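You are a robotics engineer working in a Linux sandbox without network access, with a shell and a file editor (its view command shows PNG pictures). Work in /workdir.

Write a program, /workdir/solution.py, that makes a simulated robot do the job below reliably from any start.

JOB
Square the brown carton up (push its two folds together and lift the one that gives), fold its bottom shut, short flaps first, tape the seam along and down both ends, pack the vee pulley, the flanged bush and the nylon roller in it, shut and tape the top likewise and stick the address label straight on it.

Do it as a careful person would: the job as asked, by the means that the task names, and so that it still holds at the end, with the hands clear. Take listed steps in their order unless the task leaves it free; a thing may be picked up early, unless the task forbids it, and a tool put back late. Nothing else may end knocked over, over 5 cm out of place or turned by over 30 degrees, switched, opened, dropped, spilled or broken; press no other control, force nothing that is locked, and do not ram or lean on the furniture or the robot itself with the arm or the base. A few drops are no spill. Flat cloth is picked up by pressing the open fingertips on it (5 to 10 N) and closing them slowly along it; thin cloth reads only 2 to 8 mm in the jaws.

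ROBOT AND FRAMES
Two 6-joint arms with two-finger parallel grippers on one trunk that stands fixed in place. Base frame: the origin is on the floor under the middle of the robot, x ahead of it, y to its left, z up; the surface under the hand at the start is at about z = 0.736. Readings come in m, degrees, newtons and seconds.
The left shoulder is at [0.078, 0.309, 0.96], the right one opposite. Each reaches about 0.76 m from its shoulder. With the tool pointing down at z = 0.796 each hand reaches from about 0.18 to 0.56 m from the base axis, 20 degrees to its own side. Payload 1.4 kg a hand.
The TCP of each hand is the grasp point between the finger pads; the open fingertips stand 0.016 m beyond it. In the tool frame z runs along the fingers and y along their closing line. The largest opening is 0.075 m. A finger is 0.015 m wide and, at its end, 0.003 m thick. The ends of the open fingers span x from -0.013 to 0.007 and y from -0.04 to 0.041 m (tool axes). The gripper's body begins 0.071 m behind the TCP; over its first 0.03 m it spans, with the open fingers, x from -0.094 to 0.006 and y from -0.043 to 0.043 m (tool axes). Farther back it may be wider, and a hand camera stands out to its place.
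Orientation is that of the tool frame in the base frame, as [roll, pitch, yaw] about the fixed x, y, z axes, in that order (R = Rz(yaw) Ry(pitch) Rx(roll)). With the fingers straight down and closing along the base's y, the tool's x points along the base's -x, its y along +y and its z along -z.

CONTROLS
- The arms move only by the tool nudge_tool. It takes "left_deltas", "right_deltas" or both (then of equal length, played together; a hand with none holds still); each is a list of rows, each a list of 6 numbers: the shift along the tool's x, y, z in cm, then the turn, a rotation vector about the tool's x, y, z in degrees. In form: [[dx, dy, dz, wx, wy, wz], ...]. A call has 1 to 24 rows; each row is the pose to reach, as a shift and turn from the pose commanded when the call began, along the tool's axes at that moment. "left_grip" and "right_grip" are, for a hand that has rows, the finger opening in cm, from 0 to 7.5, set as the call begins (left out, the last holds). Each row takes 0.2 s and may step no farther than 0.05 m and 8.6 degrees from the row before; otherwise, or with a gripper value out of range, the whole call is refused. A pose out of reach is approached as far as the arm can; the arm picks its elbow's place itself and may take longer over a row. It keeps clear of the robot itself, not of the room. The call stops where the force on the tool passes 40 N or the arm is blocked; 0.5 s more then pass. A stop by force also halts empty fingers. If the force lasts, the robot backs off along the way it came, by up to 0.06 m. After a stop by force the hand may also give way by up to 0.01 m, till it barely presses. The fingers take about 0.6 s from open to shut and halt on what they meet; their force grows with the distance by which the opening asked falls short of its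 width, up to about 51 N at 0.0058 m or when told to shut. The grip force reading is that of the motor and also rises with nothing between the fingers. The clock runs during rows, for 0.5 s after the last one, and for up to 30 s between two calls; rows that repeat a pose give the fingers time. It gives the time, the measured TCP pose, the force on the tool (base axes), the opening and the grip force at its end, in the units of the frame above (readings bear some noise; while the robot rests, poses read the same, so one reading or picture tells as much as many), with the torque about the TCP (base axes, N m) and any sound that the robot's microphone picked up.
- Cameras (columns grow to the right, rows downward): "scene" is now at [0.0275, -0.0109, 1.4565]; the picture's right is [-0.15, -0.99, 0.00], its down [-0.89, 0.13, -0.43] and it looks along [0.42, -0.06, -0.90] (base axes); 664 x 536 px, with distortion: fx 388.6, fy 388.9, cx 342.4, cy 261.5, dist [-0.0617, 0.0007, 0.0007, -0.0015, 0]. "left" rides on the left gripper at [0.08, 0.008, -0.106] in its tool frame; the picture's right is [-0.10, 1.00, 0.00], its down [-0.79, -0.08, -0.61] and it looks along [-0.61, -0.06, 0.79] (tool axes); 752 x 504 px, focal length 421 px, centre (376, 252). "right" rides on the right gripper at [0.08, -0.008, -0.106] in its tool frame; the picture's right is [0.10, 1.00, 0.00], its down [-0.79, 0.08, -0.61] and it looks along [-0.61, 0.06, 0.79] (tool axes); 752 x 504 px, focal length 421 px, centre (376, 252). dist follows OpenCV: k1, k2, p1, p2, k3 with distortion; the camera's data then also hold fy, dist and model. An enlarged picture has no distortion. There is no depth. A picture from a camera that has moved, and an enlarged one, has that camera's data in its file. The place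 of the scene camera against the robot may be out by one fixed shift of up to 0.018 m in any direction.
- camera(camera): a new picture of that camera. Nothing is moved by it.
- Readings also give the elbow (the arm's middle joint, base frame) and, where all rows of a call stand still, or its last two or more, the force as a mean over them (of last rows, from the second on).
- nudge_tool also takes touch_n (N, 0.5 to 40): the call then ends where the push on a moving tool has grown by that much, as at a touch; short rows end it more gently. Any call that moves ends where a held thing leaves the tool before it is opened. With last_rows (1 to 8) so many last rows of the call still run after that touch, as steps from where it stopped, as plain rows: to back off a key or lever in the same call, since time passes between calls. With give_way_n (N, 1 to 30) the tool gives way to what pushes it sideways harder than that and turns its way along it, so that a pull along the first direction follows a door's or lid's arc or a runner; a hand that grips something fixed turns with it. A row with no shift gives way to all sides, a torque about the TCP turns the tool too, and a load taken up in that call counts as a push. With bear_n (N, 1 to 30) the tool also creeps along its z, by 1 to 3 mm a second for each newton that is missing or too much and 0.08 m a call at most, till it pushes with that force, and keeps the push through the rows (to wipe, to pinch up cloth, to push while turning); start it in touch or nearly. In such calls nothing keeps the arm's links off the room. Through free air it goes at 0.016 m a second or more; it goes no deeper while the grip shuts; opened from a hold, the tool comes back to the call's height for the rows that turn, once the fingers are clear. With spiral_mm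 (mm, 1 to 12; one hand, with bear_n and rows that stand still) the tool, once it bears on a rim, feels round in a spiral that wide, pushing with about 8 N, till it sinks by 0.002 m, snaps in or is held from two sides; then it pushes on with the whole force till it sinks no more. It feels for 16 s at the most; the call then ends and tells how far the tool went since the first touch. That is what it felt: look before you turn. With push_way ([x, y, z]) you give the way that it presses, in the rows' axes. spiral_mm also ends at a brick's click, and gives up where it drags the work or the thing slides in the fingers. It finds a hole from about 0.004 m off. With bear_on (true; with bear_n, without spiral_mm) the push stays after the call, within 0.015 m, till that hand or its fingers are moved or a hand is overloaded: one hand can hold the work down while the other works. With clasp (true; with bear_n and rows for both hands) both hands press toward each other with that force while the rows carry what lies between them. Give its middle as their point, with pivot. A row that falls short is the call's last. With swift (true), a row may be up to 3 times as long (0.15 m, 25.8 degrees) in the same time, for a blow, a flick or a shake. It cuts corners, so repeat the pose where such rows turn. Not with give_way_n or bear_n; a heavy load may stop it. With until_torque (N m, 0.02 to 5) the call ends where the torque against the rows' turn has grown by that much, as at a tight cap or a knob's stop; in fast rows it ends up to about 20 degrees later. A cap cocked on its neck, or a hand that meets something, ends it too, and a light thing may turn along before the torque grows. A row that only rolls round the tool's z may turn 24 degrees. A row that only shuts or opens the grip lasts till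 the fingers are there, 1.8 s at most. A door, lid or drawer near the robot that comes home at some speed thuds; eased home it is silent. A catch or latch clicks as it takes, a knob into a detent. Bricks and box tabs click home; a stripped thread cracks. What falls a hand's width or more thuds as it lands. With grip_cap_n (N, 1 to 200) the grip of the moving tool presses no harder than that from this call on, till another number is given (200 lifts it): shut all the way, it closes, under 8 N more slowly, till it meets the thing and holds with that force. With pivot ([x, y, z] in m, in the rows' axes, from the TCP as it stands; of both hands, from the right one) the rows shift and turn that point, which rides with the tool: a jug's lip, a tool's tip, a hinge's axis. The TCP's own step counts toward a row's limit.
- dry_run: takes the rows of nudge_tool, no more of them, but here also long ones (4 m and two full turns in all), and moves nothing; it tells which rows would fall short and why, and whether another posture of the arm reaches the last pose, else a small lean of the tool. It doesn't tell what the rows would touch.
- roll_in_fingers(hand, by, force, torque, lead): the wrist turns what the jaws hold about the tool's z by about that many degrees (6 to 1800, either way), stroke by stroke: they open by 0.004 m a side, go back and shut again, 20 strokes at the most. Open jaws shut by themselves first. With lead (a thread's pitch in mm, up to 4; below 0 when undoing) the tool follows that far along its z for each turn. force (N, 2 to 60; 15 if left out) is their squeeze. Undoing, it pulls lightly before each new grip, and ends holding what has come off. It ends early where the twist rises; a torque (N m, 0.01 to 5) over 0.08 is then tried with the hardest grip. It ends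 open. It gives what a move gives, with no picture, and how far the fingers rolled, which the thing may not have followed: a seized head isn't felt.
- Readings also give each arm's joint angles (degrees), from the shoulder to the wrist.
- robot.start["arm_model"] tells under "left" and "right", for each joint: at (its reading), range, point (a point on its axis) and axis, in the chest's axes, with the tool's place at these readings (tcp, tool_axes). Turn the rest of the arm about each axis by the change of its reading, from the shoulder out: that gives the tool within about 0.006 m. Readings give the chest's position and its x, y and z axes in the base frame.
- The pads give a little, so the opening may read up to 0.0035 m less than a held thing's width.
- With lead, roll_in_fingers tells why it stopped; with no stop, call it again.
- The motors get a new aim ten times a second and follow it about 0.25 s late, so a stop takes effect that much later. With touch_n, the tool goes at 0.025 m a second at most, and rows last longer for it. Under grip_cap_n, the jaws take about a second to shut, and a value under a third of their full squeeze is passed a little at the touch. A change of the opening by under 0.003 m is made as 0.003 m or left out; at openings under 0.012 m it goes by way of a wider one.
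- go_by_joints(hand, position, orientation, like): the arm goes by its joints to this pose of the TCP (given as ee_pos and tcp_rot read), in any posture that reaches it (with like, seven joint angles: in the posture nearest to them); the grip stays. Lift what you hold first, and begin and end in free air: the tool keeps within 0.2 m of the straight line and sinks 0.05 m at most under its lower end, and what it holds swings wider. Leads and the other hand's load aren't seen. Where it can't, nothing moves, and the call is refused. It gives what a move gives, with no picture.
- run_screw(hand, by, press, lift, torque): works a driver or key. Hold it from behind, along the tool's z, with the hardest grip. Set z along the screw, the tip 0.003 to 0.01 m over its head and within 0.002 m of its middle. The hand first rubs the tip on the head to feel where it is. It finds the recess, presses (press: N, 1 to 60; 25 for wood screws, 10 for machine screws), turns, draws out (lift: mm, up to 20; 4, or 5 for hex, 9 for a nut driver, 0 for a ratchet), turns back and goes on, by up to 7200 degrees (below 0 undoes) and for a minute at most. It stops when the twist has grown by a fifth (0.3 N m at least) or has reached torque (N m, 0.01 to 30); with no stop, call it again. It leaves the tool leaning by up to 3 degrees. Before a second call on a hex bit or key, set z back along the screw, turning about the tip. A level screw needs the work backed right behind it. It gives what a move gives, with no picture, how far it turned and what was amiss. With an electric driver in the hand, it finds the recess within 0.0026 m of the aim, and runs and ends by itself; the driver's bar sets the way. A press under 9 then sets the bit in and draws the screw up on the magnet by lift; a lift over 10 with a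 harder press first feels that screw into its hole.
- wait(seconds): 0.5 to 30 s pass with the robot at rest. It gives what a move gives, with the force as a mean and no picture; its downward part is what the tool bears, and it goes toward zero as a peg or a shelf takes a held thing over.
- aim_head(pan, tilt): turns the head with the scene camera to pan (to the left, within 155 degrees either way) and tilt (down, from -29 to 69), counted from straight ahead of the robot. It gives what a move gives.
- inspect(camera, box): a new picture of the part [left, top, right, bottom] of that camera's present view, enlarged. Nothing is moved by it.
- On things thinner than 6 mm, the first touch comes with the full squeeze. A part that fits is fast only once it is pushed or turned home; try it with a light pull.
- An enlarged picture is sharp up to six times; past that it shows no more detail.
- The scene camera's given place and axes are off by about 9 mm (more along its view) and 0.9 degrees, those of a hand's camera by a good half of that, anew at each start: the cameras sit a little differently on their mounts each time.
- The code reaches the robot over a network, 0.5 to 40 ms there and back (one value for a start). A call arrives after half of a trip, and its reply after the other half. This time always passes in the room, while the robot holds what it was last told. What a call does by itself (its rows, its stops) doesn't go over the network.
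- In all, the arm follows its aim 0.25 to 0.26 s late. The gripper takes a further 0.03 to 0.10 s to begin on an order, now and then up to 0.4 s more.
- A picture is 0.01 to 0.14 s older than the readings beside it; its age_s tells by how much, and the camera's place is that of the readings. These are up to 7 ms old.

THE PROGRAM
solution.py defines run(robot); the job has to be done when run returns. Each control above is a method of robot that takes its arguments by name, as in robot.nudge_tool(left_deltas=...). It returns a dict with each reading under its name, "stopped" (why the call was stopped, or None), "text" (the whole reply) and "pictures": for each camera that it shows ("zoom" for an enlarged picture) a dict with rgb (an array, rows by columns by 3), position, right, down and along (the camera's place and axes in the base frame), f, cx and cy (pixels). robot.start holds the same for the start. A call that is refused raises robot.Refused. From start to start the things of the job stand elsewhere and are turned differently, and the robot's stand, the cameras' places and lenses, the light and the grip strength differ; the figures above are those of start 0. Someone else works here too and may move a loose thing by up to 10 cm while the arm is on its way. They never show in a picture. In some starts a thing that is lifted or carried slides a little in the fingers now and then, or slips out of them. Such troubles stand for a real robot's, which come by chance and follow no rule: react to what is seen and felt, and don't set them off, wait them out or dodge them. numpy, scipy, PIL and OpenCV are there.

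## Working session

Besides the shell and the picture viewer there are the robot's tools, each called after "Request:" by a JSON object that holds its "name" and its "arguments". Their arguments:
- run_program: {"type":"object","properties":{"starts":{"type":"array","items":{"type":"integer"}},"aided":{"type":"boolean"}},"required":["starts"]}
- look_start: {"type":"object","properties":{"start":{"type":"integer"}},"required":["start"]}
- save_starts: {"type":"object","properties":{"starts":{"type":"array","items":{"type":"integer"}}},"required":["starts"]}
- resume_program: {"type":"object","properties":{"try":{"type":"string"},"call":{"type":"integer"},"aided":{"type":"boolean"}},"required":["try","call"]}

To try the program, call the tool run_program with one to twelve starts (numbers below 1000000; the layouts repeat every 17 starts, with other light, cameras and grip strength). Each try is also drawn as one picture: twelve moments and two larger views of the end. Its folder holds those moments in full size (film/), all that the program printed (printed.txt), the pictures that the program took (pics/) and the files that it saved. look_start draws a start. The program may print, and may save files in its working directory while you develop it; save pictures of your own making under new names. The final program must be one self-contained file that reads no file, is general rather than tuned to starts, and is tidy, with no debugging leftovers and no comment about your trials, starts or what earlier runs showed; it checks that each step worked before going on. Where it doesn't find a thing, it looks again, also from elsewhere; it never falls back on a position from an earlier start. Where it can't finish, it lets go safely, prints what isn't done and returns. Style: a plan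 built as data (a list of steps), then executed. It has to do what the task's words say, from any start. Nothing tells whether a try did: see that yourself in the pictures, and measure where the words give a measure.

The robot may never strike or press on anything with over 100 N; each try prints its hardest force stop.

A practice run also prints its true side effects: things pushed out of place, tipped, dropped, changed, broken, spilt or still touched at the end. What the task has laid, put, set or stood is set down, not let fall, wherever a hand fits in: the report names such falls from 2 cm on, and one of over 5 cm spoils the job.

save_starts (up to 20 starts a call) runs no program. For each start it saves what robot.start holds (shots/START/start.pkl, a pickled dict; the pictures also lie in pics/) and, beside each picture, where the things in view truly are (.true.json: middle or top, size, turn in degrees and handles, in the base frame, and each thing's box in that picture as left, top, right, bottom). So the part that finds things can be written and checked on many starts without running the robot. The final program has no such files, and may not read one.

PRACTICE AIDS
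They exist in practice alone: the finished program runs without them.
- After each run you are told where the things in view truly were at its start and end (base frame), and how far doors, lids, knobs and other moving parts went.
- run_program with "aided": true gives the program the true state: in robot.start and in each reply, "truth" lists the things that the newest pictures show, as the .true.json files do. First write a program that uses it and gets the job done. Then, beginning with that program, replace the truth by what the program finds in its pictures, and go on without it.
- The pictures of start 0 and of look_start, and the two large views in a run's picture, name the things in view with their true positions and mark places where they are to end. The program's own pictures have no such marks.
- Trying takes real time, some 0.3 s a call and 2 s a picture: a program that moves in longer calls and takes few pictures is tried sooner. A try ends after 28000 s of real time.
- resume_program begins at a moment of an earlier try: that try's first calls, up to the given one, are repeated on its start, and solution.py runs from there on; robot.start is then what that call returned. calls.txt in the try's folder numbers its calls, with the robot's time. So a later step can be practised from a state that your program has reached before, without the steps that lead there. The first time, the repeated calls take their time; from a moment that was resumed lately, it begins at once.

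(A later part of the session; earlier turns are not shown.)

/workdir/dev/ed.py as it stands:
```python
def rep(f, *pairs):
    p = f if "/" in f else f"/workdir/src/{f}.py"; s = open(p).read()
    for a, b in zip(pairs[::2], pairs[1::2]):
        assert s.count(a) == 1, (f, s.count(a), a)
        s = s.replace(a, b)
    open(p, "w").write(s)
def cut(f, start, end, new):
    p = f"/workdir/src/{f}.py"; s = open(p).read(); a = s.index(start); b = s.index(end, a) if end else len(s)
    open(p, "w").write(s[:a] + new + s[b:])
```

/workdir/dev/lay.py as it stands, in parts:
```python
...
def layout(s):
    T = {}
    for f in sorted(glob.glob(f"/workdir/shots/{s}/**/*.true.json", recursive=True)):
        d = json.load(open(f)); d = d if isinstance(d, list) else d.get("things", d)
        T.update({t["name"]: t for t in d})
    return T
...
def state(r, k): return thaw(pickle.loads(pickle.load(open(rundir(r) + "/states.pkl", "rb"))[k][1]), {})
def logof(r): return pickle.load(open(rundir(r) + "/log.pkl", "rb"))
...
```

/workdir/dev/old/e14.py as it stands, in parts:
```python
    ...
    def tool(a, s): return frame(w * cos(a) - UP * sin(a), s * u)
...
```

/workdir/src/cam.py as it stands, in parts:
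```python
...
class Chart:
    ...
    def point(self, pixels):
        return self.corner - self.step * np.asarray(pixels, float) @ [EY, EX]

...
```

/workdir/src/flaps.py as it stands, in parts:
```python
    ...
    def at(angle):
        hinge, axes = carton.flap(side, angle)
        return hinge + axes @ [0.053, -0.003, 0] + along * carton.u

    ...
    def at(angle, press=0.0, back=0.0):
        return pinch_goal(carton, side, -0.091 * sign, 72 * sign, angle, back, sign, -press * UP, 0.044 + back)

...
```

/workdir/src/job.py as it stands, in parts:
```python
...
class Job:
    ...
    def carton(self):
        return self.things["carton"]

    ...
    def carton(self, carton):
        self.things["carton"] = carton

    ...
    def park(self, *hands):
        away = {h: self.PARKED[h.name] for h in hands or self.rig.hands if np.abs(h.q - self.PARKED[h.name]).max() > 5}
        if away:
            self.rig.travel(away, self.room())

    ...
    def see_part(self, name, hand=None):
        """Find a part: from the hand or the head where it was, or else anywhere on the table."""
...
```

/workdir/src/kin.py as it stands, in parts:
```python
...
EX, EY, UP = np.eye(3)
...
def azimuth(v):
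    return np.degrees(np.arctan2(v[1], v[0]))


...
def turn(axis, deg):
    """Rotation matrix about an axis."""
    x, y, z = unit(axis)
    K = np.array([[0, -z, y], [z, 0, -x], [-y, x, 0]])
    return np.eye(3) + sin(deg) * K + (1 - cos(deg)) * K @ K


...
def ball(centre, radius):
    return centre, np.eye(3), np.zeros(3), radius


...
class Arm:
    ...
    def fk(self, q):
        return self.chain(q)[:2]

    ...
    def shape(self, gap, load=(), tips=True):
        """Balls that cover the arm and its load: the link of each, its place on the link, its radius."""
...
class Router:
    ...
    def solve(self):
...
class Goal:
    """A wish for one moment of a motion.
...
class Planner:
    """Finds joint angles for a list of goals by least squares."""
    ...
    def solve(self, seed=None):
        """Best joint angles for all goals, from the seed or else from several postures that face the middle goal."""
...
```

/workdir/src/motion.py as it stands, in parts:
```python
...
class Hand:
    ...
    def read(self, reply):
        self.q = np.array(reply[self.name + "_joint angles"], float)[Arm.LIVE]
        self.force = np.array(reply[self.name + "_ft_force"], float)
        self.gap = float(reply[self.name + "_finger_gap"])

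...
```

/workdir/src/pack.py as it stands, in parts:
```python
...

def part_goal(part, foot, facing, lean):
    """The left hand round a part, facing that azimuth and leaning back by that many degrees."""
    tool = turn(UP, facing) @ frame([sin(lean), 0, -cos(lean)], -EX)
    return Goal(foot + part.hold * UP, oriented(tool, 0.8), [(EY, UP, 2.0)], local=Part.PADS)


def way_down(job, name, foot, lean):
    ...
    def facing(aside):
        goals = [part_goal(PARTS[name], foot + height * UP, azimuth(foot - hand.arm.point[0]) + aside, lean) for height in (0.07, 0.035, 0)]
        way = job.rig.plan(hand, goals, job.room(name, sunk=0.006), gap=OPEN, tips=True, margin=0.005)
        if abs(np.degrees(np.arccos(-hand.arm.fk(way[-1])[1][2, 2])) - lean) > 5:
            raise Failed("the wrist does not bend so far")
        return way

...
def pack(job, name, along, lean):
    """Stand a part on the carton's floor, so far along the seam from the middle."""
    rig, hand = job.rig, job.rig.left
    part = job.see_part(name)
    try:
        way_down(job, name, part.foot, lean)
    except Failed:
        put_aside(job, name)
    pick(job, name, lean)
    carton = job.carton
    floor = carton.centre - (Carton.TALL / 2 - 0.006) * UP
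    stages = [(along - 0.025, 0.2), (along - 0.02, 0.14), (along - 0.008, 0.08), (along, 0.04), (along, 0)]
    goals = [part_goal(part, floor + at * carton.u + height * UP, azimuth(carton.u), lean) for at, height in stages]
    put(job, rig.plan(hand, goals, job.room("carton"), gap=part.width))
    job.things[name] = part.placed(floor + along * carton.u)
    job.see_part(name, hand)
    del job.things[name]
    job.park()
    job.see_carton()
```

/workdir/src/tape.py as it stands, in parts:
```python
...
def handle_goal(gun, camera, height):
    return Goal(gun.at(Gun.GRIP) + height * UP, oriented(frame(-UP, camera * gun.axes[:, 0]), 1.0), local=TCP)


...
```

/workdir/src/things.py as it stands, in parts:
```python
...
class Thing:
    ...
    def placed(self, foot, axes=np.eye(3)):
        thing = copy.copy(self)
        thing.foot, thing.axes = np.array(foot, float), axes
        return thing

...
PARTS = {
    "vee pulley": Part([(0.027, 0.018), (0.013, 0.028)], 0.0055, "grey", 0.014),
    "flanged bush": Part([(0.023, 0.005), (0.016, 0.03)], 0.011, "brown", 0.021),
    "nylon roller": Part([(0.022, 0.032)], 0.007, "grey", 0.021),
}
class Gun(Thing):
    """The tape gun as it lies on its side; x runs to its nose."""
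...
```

Request:
{"name": "resume_program", "arguments": {"try": "060_start1", "call": 334, "aided": true}}

```text
start 1: the program ran to its end; ended at 722 s after 46 calls; force stops 0; side effects: none; picture: runs/062_start1/film.png
truly, at the start (base frame, m): brown carton middle [0.49, -0.159, 0.75], turned -65.0 degrees; vee pulley middle [0.414, 0.057, 0.762], turned 175.0 degrees; brown carton inside top [0.452, -0.177, 0.827], turned -65.0 degrees; flanged bush middle [0.535, 0.022, 0.763], turned -169.0 degrees; nylon roller middle [0.341, -0.032, 0.764], turned 177.0 degrees; address label middle [0.506, 0.164, 0.823], turned -95.0 degrees; brown carton left bottom flap middle [0.403, -0.167, 0.756], turned to 0.0 degrees (shut 90.0, open 0.0); brown carton front bottom flap middle [0.412, -0.196, 0.75], turned to 0.0 degrees (shut 90.0, open 0.0); label feeder middle [0.539, 0.161, 0.786], turned -95.0 degrees; brown carton left wall middle [0.477, -0.132, 0.756], turned to 2.0 degrees (shut 90.0, open 0.0); brown carton back bottom flap middle [0.476, -0.331, 0.759], turned to 0.0 degrees (shut 90.0, open 0.0); brown carton left top flap middle [0.552, -0.097, 0.756], turned to 0.0 degrees (shut 90.0, open 0.0); brown carton front top flap middle [0.568, -0.122, 0.75], turned to 0.0 degrees (shut 90.0, open 0.0); brown carton back wall middle [0.554, -0.295, 0.759], turned to 178.0 degrees (shut 90.0, open 0.0); brown carton back top flap middle [0.632, -0.258, 0.759], turned to 0.0 degrees (shut 90.0, open 0.0)
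truly, at the end (base frame, m): brown carton middle [0.384, -0.146, 0.798], turned 138.0 degrees; vee pulley middle [0.482, -0.135, 0.769], turned 168.0 degrees; brown carton inside top [0.436, -0.09, 0.756], turned 138.0 degrees; flanged bush middle [0.45, 0.297, 0.763], turned -138.0 degrees; nylon roller middle [0.352, 0.197, 0.764], turned -153.0 degrees; address label middle [0.506, 0.164, 0.823], turned -95.0 degrees; brown carton left top flap middle [0.513, -0.16, 0.88], turned to -0.1 degrees (shut 90.0, open 0.0); brown carton front top flap middle [0.385, -0.146, 0.884], turned to 1.2 degrees (shut 90.0, open 0.0); brown carton back top flap middle [0.483, -0.029, 0.884], turned to -0.4 degrees (shut 90.0, open 0.0); brown carton left wall middle [0.513, -0.16, 0.798], turned to 87.5 degrees (shut 90.0, open 0.0); brown carton back wall middle [0.483, -0.029, 0.798], turned to 92.5 degrees (shut 90.0, open 0.0); brown carton right top flap middle [0.329, 0.006, 0.861], turned to -61.2 degrees (shut 90.0, open 0.0); brown carton left bottom flap middle [0.483, -0.135, 0.754], turned to 90.0 degrees (shut 90.0, open 0.0); brown carton right wall middle [0.355, -0.015, 0.798], turned to 87.5 degrees (shut 90.0, open 0.0); brown carton front bottom flap middle [0.41, -0.118, 0.75], turned to 90.3 degrees (shut 90.0, open 0.0); brown carton back bottom flap middle [0.457, -0.057, 0.75], turned to 90.3 degrees (shut 90.0, open 0.0)
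truly, parts that move: brown carton left bottom flap turns from 90 (shut) to 0 (open) degrees: 0 at the start, 0 to 95.5 on the way, 90 at the end; brown carton front bottom flap turns from 90 (shut) to 0 (open) degrees: 0 at the start, 0 to 90.4 on the way, 90.3 at the end; brown carton left wall turns from 90 (shut) to 0 (open) degrees: 2 at the start, 2 to 87.5 on the way, 87.5 at the end; brown carton back bottom flap turns from 90 (shut) to 0 (open) degrees: 0 at the start, 0 to 90.4 on the way, 90.3 at the end; brown carton left top flap turns from 90 (shut) to 0 (open) degrees: 0 at the start, -0.9 to 0 on the way, -0.1 at the end; brown carton front top flap turns from 90 (shut) to 0 (open) degrees: 0 at the start, 0 to 1.5 on the way, 1.2 at the end; brown carton back wall turns from 90 (shut) to 0 (open) degrees: 178 at the start, 92.5 to 178 on the way, 92.5 at the end; brown carton back top flap turns from 90 (shut) to 0 (open) degrees: 0 at the start, -0.4 to 0 on the way, -0.4 at the end
Could not pack the vee pulley: the vee pulley is not to be seen.
```

```bash
cd /workdir && cut -c1-150 runs/062_start1/say.txt | grep -v "'rip"; python3 dev/tile.py 62 4 0.45
```

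```text
334 == 10 turn the carton over t=619
334 plan right in tip_over: miss 0 depth -8 off 18
336 clasped [ 0.416 -0.103  0.873] az=-34 nz=0 th=88 [90 95 90 96] gaps 0 0 lag [-13 -36   4] [-17  38  26]
338 down [ 0.434 -0.087  0.861] az=-20 nz=90 th=88 [90 94 90 94] gaps 0 0 lag [  3 -32   8] [-7 22 11]
343 see carton a=0.88 s=0.97 [ 0.432 -0.089  0.861] az=-22 nz=90 th=86 [90 90 90 90]
343 plan left in tip_over: miss 0 depth -28 off 25
343 plan right in tip_over: miss 0 depth -21 off 18
345 clasped [ 0.434 -0.09   0.857] az=-20 nz=90 th=88 [90 94 90 94] gaps 0 0 lag [ -8 -32 -15] [-26  35 -10]
347 down [ 0.43  -0.084  0.798] az=-41 nz=0 th=92 [ 1 -1  0  1] gaps 0 0 lag [ -2 -37 -20] [-18  25  12]
352 see carton a=0.96 s=0.99 [ 0.439 -0.087  0.797] az=136 nz=180 th=86 [90 90 90 90] err [ 5 -2 -1] -0.3 th -1 fl [ 0 -3  0 -2]
352 == 11 open the top wide t=660
356 plan left in push_short: miss 0 depth -81 off 12
359 pushed [ 0.434 -0.088  0.798] az=-43 nz=0 th=92 [   1    0    0 -104] gaps 75 3 lag [ -3   0 -10] [-2 -2 -5]
366 see carton a=0.95 s=0.99 [ 0.438 -0.089  0.797] az=-43 nz=0 th=92 [ 10   0   0 -63] err [ 4 -1 -1] 0.3 th -0 fl [ 9  0  0 -2]
366 == 12 pack the vee pulley t=700
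368 see vee pulley a=0.99 s=1.00 [0.357 0.299 0.748] 0 err [5 3] -0.0
371 see vee pulley a=0.65 s=1.00 [0.357 0.299 0.748] 0 err [5 3] -0.0
373 gap 0.053
374 plan left in pack: miss 3 depth 3 off 0
376 vee pulley [0.482, -0.135, 0.77] tilt 1 [ 68  -2 -28]
377 vee pulley [0.482, -0.135, 0.769] tilt 0 [ 68  -2 -29]
380 see vee pulley a=-0.00 s=1.00 [0.658 0.035 0.755] 0 err [176 170] 0.0
380 FAILED the vee pulley is not to be seen <- pack see_part
/workdir/runs/062_start1 8 (1352, 482)
```

View /workdir/my/a.png

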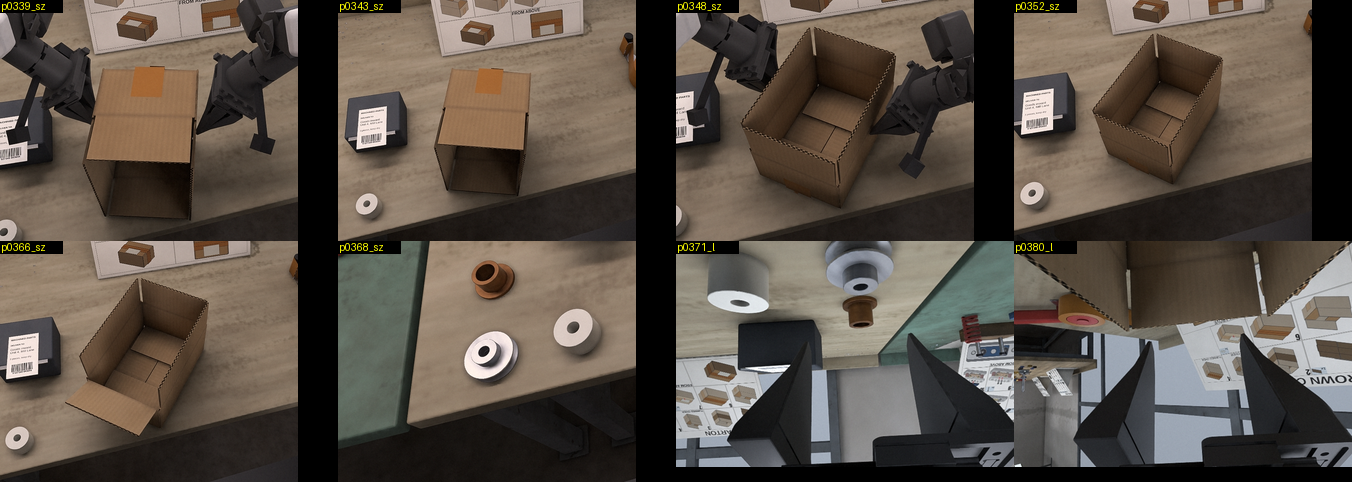

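```bash
cd /workdir && python3 - <<'E'
exec(open('/workdir/dev/ed.py').read())
rep('pack','def part_goal(part, foot, facing, lean):','def part_goal(part, foot, facing, lean, back=0.0):',
'Goal(foot + part.hold * UP, oriented','Goal(foot + part.hold * UP - back * tool[:, 2], oriented',
'[part_goal(PARTS[name], foot + height * UP, azimuth(foot - hand.arm.point[0]) + aside, lean) for height in (0.07, 0.035, 0)]',
'[part_goal(PARTS[name], foot, azimuth(foot - hand.arm.point[0]) + aside, lean, back) for back in (0.08, 0.04, 0)]',
'''    job.things[name] = part.placed(floor + along * carton.u)
    job.see_part(name, hand)
    del job.things[name]
    job.park()
''','''    job.things[name] = part.placed(floor + along * carton.u)
    job.park()
    job.see_part(name)
    del job.things[name]
''')
E
python3 dev/build.py 62:12 PICS=1
```

```text
resume 062_start1 call 366
```

Request:
{"name": "resume_program", "arguments": {"try": "062_start1", "call": 366, "aided": true}}

```text
start 1: the program ran to its end; ended at 1125 s after 210 calls; force stops 0; side effects: pk gun is still touched; picture: runs/063_start1/film.png
truly, at the start (base frame, m): brown carton middle [0.49, -0.159, 0.75], turned -65.0 degrees; vee pulley middle [0.414, 0.057, 0.762], turned 175.0 degrees; brown carton inside top [0.452, -0.177, 0.827], turned -65.0 degrees; flanged bush middle [0.535, 0.022, 0.763], turned -169.0 degrees; nylon roller middle [0.341, -0.032, 0.764], turned 177.0 degrees; address label middle [0.506, 0.164, 0.823], turned -95.0 degrees; brown carton left bottom flap middle [0.403, -0.167, 0.756], turned to 0.0 degrees (shut 90.0, open 0.0); brown carton front bottom flap middle [0.412, -0.196, 0.75], turned to 0.0 degrees (shut 90.0, open 0.0); label feeder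 middle [0.539, 0.161, 0.786], turned -95.0 degrees; brown carton left wall middle [0.477, -0.132, 0.756], turned to 2.0 degrees (shut 90.0, open 0.0); brown carton back bottom flap middle [0.476, -0.331, 0.759], turned to 0.0 degrees (shut 90.0, open 0.0); brown carton left top flap middle [0.552, -0.097, 0.756], turned to 0.0 degrees (shut 90.0, open 0.0); brown carton front top flap middle [0.568, -0.122, 0.75], turned to 0.0 degrees (shut 90.0, open 0.0); brown carton back wall middle [0.554, -0.295, 0.759], turned to 178.0 degrees (shut 90.0, open 0.0); brown carton back top flap middle [0.632, -0.258, 0.759], turned to 0.0 degrees (shut 90.0, open 0.0)
truly, at the end (base frame, m): brown carton middle [0.39, -0.151, 0.798], turned 140.0 degrees; address label middle [0.463, -0.064, 0.848], turned -130.0 degrees; red tape gun middle [0.501, -0.586, 0.777], turned -2.0 degrees; top nut middle [0.449, 0.536, 0.755], turned 88.0 degrees; die spring middle [0.553, 0.493, 0.773], turned -92.0 degrees; strip guide middle [0.428, 0.692, 0.754], turned -86.0 degrees; backing plate middle [0.546, 0.614, 0.758], turned -95.0 degrees; headed punch middle [0.644, 0.556, 0.786], turned -92.0 degrees; label feeder middle [0.539, 0.161, 0.786], turned -95.0 degrees; headed punch middle [0.646, 0.606, 0.786], turned -92.0 degrees
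truly, parts that move: brown carton left bottom flap turns from 90 (shut) to 0 (open) degrees: 0 at the start, 0 to 95.5 on the way, 89.7 at the end; brown carton front bottom flap turns from 90 (shut) to 0 (open) degrees: 0 at the start, 0 to 90.4 on the way, 90 at the end; brown carton left wall turns from 90 (shut) to 0 (open) degrees: 2 at the start, 2 to 87.5 on the way, 87.5 at the end; brown carton back bottom flap turns from 90 (shut) to 0 (open) degrees: 0 at the start, 0 to 90.4 on the way, 90 at the end; brown carton left top flap turns from 90 (shut) to 0 (open) degrees: 0 at the start, -1 to 139.8 on the way, 90 at the end; brown carton front top flap turns from 90 (shut) to 0 (open) degrees: 0 at the start, -1.1 to 90.3 on the way, 90.2 at the end; brown carton back wall turns from 90 (shut) to 0 (open) degrees: 178 at the start, 92.5 to 178 on the way, 92.5 at the end; brown carton back top flap turns from 90 (shut) to 0 (open) degrees: 0 at the start, -0.4 to 90.3 on the way, 90.3 at the end
Could not put the tape gun back: an arm fell short.
```

```bash
cd /workdir && cut -c1-130 runs/063_start1/say.txt | grep -v "'rip"; python3 dev/tile.py 63 6 0.35
```

```text
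366 == 12 pack the vee pulley t=700
368 see vee pulley a=0.99 s=1.00 [0.357 0.299 0.748] 0 err [5 3] -0.0
368 plan left in facing: miss 1 depth -1 off 31
368 plan left in facing: miss 1 depth -1 off 31
371 see vee pulley a=0.87 s=1.00 [0.357 0.299 0.748] 0 err [5 3] -0.0
371 plan left in facing: miss 1 depth -1 off 31
373 gap 0.053
374 plan left in pack: miss 3 depth 3 off 0
376 vee pulley [0.482, -0.137, 0.77] tilt 1 [ 69  -4 -28]
377 vee pulley [0.482, -0.137, 0.769] tilt 0 [ 69  -4 -29]
381 see vee pulley a=0.99 s=1.00 [ 0.484 -0.138  0.755] 0 err [ 2 -1] 0.0
383 see carton a=0.96 s=0.99 [ 0.438 -0.089  0.797] az=-43 nz=0 th=92 [ 17   0   0 -63] err [ 4 -1 -1] 0.2 th -0 fl [ 16   0   0 -
383 == 13 pack the flanged bush t=729
385 see flanged bush a=0.90 s=1.00 [0.455 0.3   0.748] 0 err [5 3] -0.0
389 see flanged bush a=0.88 s=1.00 [0.457 0.299 0.748] 0 err [7 2] -0.0
391 gap 0.0315
394 flanged bush [0.441, -0.1, 0.77] tilt 2 [ 14  -4 -28]
395 flanged bush [0.44, -0.1, 0.769] tilt 5 [ 13  -5 -29]
399 see flanged bush a=0.88 s=1.00 [ 0.442 -0.1    0.755] 0 err [2 0] 0.0
401 see carton a=0.96 s=0.99 [ 0.438 -0.089  0.797] az=-43 nz=0 th=92 [ 17   0   0 -63] err [ 4 -1 -1] 0.2 th -0 fl [ 16   0   0 -
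401 == 14 pack the nylon roller t=758
403 see nylon roller a=0.99 s=1.00 [0.356 0.198 0.748] 0 err [4 1] -0.0
407 see nylon roller a=0.95 s=1.00 [0.357 0.199 0.748] 0 err [5 2] -0.0
409 gap 0.0428
412 nylon roller [0.399, -0.064, 0.776] tilt 1 [-42  -6 -22]
413 nylon roller [0.399, -0.064, 0.771] tilt 0 [-42  -6 -27]
417 see nylon roller a=0.99 s=1.00 [ 0.402 -0.064  0.755] 0 err [3 0] -0.0
419 see carton a=0.96 s=0.99 [ 0.438 -0.089  0.797] az=-43 nz=0 th=92 [ 17   0   0 -63] err [ 4 -1 -1] 0.2 th -0 fl [16  0  0 -2]
419 == 15 fold the top's short flaps t=786
426 pushed [ 0.431 -0.083  0.798] az=-42 nz=0 th=92 [  1  -1   0 135] gaps 75 2 lag [-37   2  -8] [ 2 -2 -3]
427 clamped [ 0.43  -0.082  0.798] az=-41 nz=0 th=92 [  1  -1   0 135] gaps 44 3 lag [-4 -1 -8] [ 3 -2 -3]
433 pushed [ 0.432 -0.085  0.798] az=-41 nz=0 th=92 [  1 140   0 135] gaps 43 75 lag [-7  0 -8] [15 -3 -5]
434 clamped [ 0.434 -0.087  0.798] az=-41 nz=0 th=92 [  1 140   0 135] gaps 43 42 lag [-9  0 -8] [-3 -1 -4]
441 see carton a=0.97 s=0.98 [ 0.437 -0.087  0.797] az=-41 nz=0 th=91 [ 0 85  0 85]
441 == 16 fold the top's long flaps t=848
444 pinched [ 0.434 -0.088  0.798] az=-40 nz=0 th=92 [-1 85  0 82] gaps 3 55 lag [ 1 -1  1] [-1  0  0]
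447 holding [ 0.434 -0.088  0.798] az=-40 nz=0 th=92 [-1 97  0 98] gaps 3 75 lag [ 1 -2  1] [ -4  -2 -10]
449 32 [ 0.435 -0.089  0.798] az=-40 nz=0 th=92 [30 97  0 98] gaps 3 75 lag [-28   4 -49] [ -4  -2 -10]
452 80 [ 0.439 -0.091  0.8  ] az=-41 nz=1 th=92 [74 89  0 88] gaps 3 75 lag [-29  -3 -61] [-1  2  1]
461 see carton a=0.98 s=0.98 [ 0.44  -0.089  0.797] az=-40 nz=0 th=92 [44 85  0 85]
461 plan left in crease_long: miss 0 depth -6 off 17
465 pinched [ 0.435 -0.091  0.798] az=-39 nz=0 th=92 [42 88  1 84] gaps 3 75 lag [0 2 2] [-2 -2  0]
467 front down [ 0.435 -0.09   0.798] az=-39 nz=0 th=92 [90 90  1 90] gaps 3 0 lag [0 1 2] [-23 -29 -38]
469 32 [ 0.435 -0.09   0.798] az=-39 nz=0 th=92 [90 90 31 90] gaps 3 0 lag [-24   2 -42] [-23 -29 -38]
471 80 [ 0.437 -0.093  0.804] az=-38 nz=3 th=92 [90 90 67 90] gaps 4 0 lag [-30   2 -62] [-28 -30 -40]
481 see carton a=0.97 s=0.98 [ 0.439 -0.089  0.797] az=-40 nz=0 th=91 [53 85 38 85]
481 == 17 tape the top t=940
483 front down [ 0.437 -0.09   0.798] az=-40 nz=0 th=92 [90 90 38 90] gaps 30 0 lag [-3  1  5] [-20 -27 -38]
487 both down [ 0.436 -0.09   0.798] az=-40 nz=0 th=92 [90 90 89 90] gaps 40 0 lag [-33  -4 -39] [-20 -27 -38]
490 shut [ 0.437 -0.09   0.798] az=-40 nz=0 th=92 [90 90 89 90] gaps 40 0 lag [-63  -1 -67] [-2 -1 -3]
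493 see carton a=0.97 s=0.68 [ 0.439 -0.089  0.797] az=-40 nz=0 th=91 [90 90 90 90] err [ 2  1 -1] -0.3 th -1 fl [0 0 1 0]
495 see gun a=0.76 s=0.97 [ 0.484 -0.571  0.748] 36
500 gun taken gap 21.8 roller [ 430 -210  -47] true-FK [-4 -4 -7] [ 0.436 -0.09   0.798] az=-40 nz=0 th=92 [90 90 89 90]
503 gun ready gap 21.8 roller [152   2 -35] true-FK [-3  8  5] [ 0.436 -0.09   0.798] az=-40 nz=0 th=92 [90 90 89 90]
505 gun 1 gap 21.8 roller [125   1 -45] true-FK [-3  8  6] [ 0.436 -0.09   0.798] az=-40 nz=0 th=92 [90 90 89 90]
506 gun 2 gap 21.8 roller [122   3 -36] true-FK [-1  8  6] [ 0.436 -0.09   0.798] az=-40 nz=0 th=92 [90 90 89 90]
507 gun 3 gap 21.8 roller [84 -4 11] true-FK [-3  9  5] [ 0.436 -0.09   0.798] az=-40 nz=0 th=92 [90 90 90 90]
508 gun 4 gap 21.8 roller [103   0  27] true-FK [-6  9  5] [ 0.436 -0.09   0.798] az=-40 nz=0 th=92 [90 90 89 90]
510 gun 5 gap 21.8 roller [89 -2 15] true-FK [-4  8  4] [ 0.436 -0.09   0.798] az=-40 nz=0 th=92 [90 90 89 90]
511 gun 6 gap 21.8 roller [87 -6  7] true-FK [-4  8  7] [ 0.436 -0.09   0.798] az=-40 nz=0 th=92 [90 90 90 90]
512 gun 7 gap 21.8 roller [ 41 -12   7] true-FK [-3  8  7] [ 0.436 -0.09   0.798] az=-40 nz=0 th=92 [90 90 90 90]
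513 gun 8 gap 21.8 roller [ 23 -12   8] true-FK [-4  7  6] [ 0.436 -0.09   0.798] az=-40 nz=0 th=92 [90 90 90 90]
518 gun 9 gap 21.8 roller [-12  -8   8] true-FK [-5  7  6] [ 0.436 -0.09   0.798] az=-40 nz=0 th=92 [90 90 90 90]
519 gun 10 gap 21.8 roller [-59   1  11] true-FK [-5  6  3] [ 0.436 -0.09   0.798] az=-40 nz=0 th=92 [90 90 90 90]
520 gun 11 gap 21.8 roller [-108    3    7] true-FK [-7  7  2] [ 0.436 -0.09   0.798] az=-40 nz=0 th=92 [90 90 90 90]
521 gun 12 gap 21.8 roller [-136   -4   -1] true-FK [-7  7  1] [ 0.436 -0.09   0.798] az=-40 nz=0 th=92 [90 90 90 90]
523 gun 13 gap 21.8 roller [-131   -5  -22] true-FK [-6  8  1] [ 0.436 -0.09   0.798] az=-40 nz=0 th=92 [90 90 90 90]
524 gun 14 gap 21.8 roller [-111  -10  -22] true-FK [-11   8   1] [ 0.436 -0.09   0.798] az=-40 nz=0 th=92 [90 90 90 90]
525 gun 15 gap 21.8 roller [-111   -5  -53] true-FK [-11   8   1] [ 0.436 -0.09   0.798] az=-40 nz=0 th=92 [90 90 90 90]
527 ! nudge_tool stopped=None {'heard': 'snap, rip, snap'}
527 gun 16 gap 21.8 roller [-113   -1  -51] true-FK [-11   8   1] [ 0.436 -0.09   0.798] az=-40 nz=0 th=92 [90 90 90 90]
528 gun 17 gap 21.8 roller [-119    7  -43] true-FK [-10   7   1] [ 0.436 -0.09   0.798] az=-40 nz=0 th=92 [90 90 90 90]
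529 gun 18 gap 21.8 roller [-138    1  -48] true-FK [-6  7  2] [ 0.436 -0.09   0.798] az=-40 nz=0 th=92 [90 90 90 90]
531 gun 19 gap 21.8 roller [-152    1   51] true-FK [-5  6  1] [ 0.436 -0.09   0.798] az=-40 nz=0 th=92 [90 90 90 90]
542 see carton a=0.97 s=0.99 [ 0.44  -0.091  0.797] az=-40 nz=0 th=93 [90 90 90 90]
542 == 18 stick the label on t=1052
544 see carton a=0.97 s=0.99 [ 0.44  -0.091  0.797] az=-40 nz=0 th=93 [90 90 90 90]
546 see label a=0.95 s=1.00 [0.511 0.165 0.748] -5 err [5 1] -0.4
551 label taken [ 0.436 -0.09   0.798] az=-40 nz=0 th=92 [90 90 90 90] gaps 0 75 lag [-2  1  1] [-1  2 -1]
554 laid [ 0.437 -0.09   0.798] az=-40 nz=0 th=92 [90 90 90 90] gaps 0 75 lag [-3  1 -4] [-1  2 -1]
565 stuck None gaps 13 0 lag [-1  0  5] [-4  0 -3]
566 == 19 put the tape gun back t=1112
568 see gun a=0.78 s=0.97 [ 0.484 -0.572  0.748] 35 err [ 2 -1] -0.6
573 gun taken gap 21.8 roller [ 282 -568  -30]
575 ! nudge_tool stopped=None {'right hand out of reach, approached as far as the arm can': "row 1 (row 1: the arm can't take that
576 FAILED an arm fell short <- return_gun turn_gun lay_gun follow play
/workdir/runs/063_start1 41 (1578, 1309)
```

```bash
cd /workdir && python3 dev/tile.py 63 3 0.65 417 472 542 552 555 566; cat > /tmp/a.py <<'E'
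exec(open('/workdir/dev/lay.py').read())
for n,name,kw,r in logof(63)[-5:]:
    print(n,name,{k:v for k,v in r.items() if 'reach' in k}, r['right_joint angles'], np.array(kw.get('right_deltas',[])).round(1)[:3].tolist())
job=state(63,19); print(job.rig.right.arm.range.T, job.gun_home.foot, azimuth(job.gun_home.axes[:,0]))
E
python3 /tmp/a.py
```

```text
/workdir/runs/063_start1 6 (1464, 696)
572 nudge_tool {} [-33.9, 71.0, 0.0, 36.0, 72.1, 89.0, -69.5] [[0.0, 0.0, 0.0, 0.0, 0.0, 0.0]]
573 nudge_tool {} [-33.8, 70.6, 0.0, 30.6, 76.7, 88.7, -69.6] [[-0.3, -0.5, -1.9, 0.9, -0.5, -0.1], [-0.5, -0.9, -3.6, 2.0, -1.1, -0.2], [-0.7, -1.2, -5.2, 3.1, -1.7, -0.3]]
574 nudge_tool {} [-35.1, 79.0, 0.0, 17.1, 81.5, 88.7, -32.9] [[0.4, 0.4, 1.2, -0.9, 0.4, 6.4], [0.5, 0.5, 1.4, -0.7, 0.4, 11.9], [0.6, 0.7, 1.6, -0.4, 0.4, 17.4]]
575 nudge_tool {'right hand out of reach, approached as far as the arm can': "row 1 (row 1: the arm can't take that pose from this posture; short by 0.009 m and 1.0 degrees)"} [-35.2, 79.0, 0.0, 17.1, 81.4, 88.7, -32.9] [[0.3, 0.1, 0.9, -0.2, 0.9, 0.0], [0.6, 0.1, 1.8, -0.5, 1.9, 0.1], [1.0, 0.2, 2.7, -0.7, 2.8, 0.1]]
576 go_by_joints {} [-35.0, 79.4, 0.0, 18.8, 81.2, 89.0, -33.0] []
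[[-148.  -88.    2.  -88.    2. -118.]
 [ 173.  118.  175.   88.  178.  118.]] [ 0.506 -0.593  0.748] -2.4866515756103866
```

View /workdir/my/a.png

```text
The path /workdir/my/a.png does not exist. Please provide a valid path.
```

```bash
cd /workdir && cat > /tmp/a.py <<'E'
exec(open('/workdir/dev/lay.py').read())
job=state(63,19); R=job.rig.right; arm=R.stated; arm.range[2,0]=22
for s in range(17):
    T=layout(s); g=T.get('red tape gun') or T.get('tape gun')
    if not g: print(s,'none'); continue
    gun=Gun(np.array(g['centre'])-0.029*UP, turn(UP,g['yaw'])); o=[]
    for h in (0,0.02):
        P=Planner(arm,arm.shape(0),[handle_goal(gun,-1,h)],[ball(-UP,0)]); q=P.solve()[0][0]; z=gun.axes.T@arm.fk(q)[1][:,2]
        o+=[q.round(), np.degrees(z[:2]).round()]
    d=gun.at(Gun.GRIP)-arm.point[0]
    print(s,gun.foot,g['yaw'],np.hypot(*d[:2]).round(3),round(azimuth(d)),o[1],o[2],o[3])
E
python3 /tmp/a.py;  python3 dev/tile.py 63 3 0.65 417 472 542 552 555 566
```

```text
0 none
1 none
2 [ 0.4   -0.515  0.742] 11.0 0.381 -39 [ 0. -0.] [-35.  42.  94.  45.  90. -46.] [ 0. -0.]
3 none
4 none
5 none
6 none
7 none
8 none
9 none
10 none
11 none
12 none
13 [ 0.513 -0.578  0.74 ] 17.0 0.514 -37 [ 2. -2.] [-33.  75.  30.  72.  90. -51.] [ 2. -3.]
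14 none
15 none
16 none
/workdir/runs/063_start1 6 (1464, 696)
```

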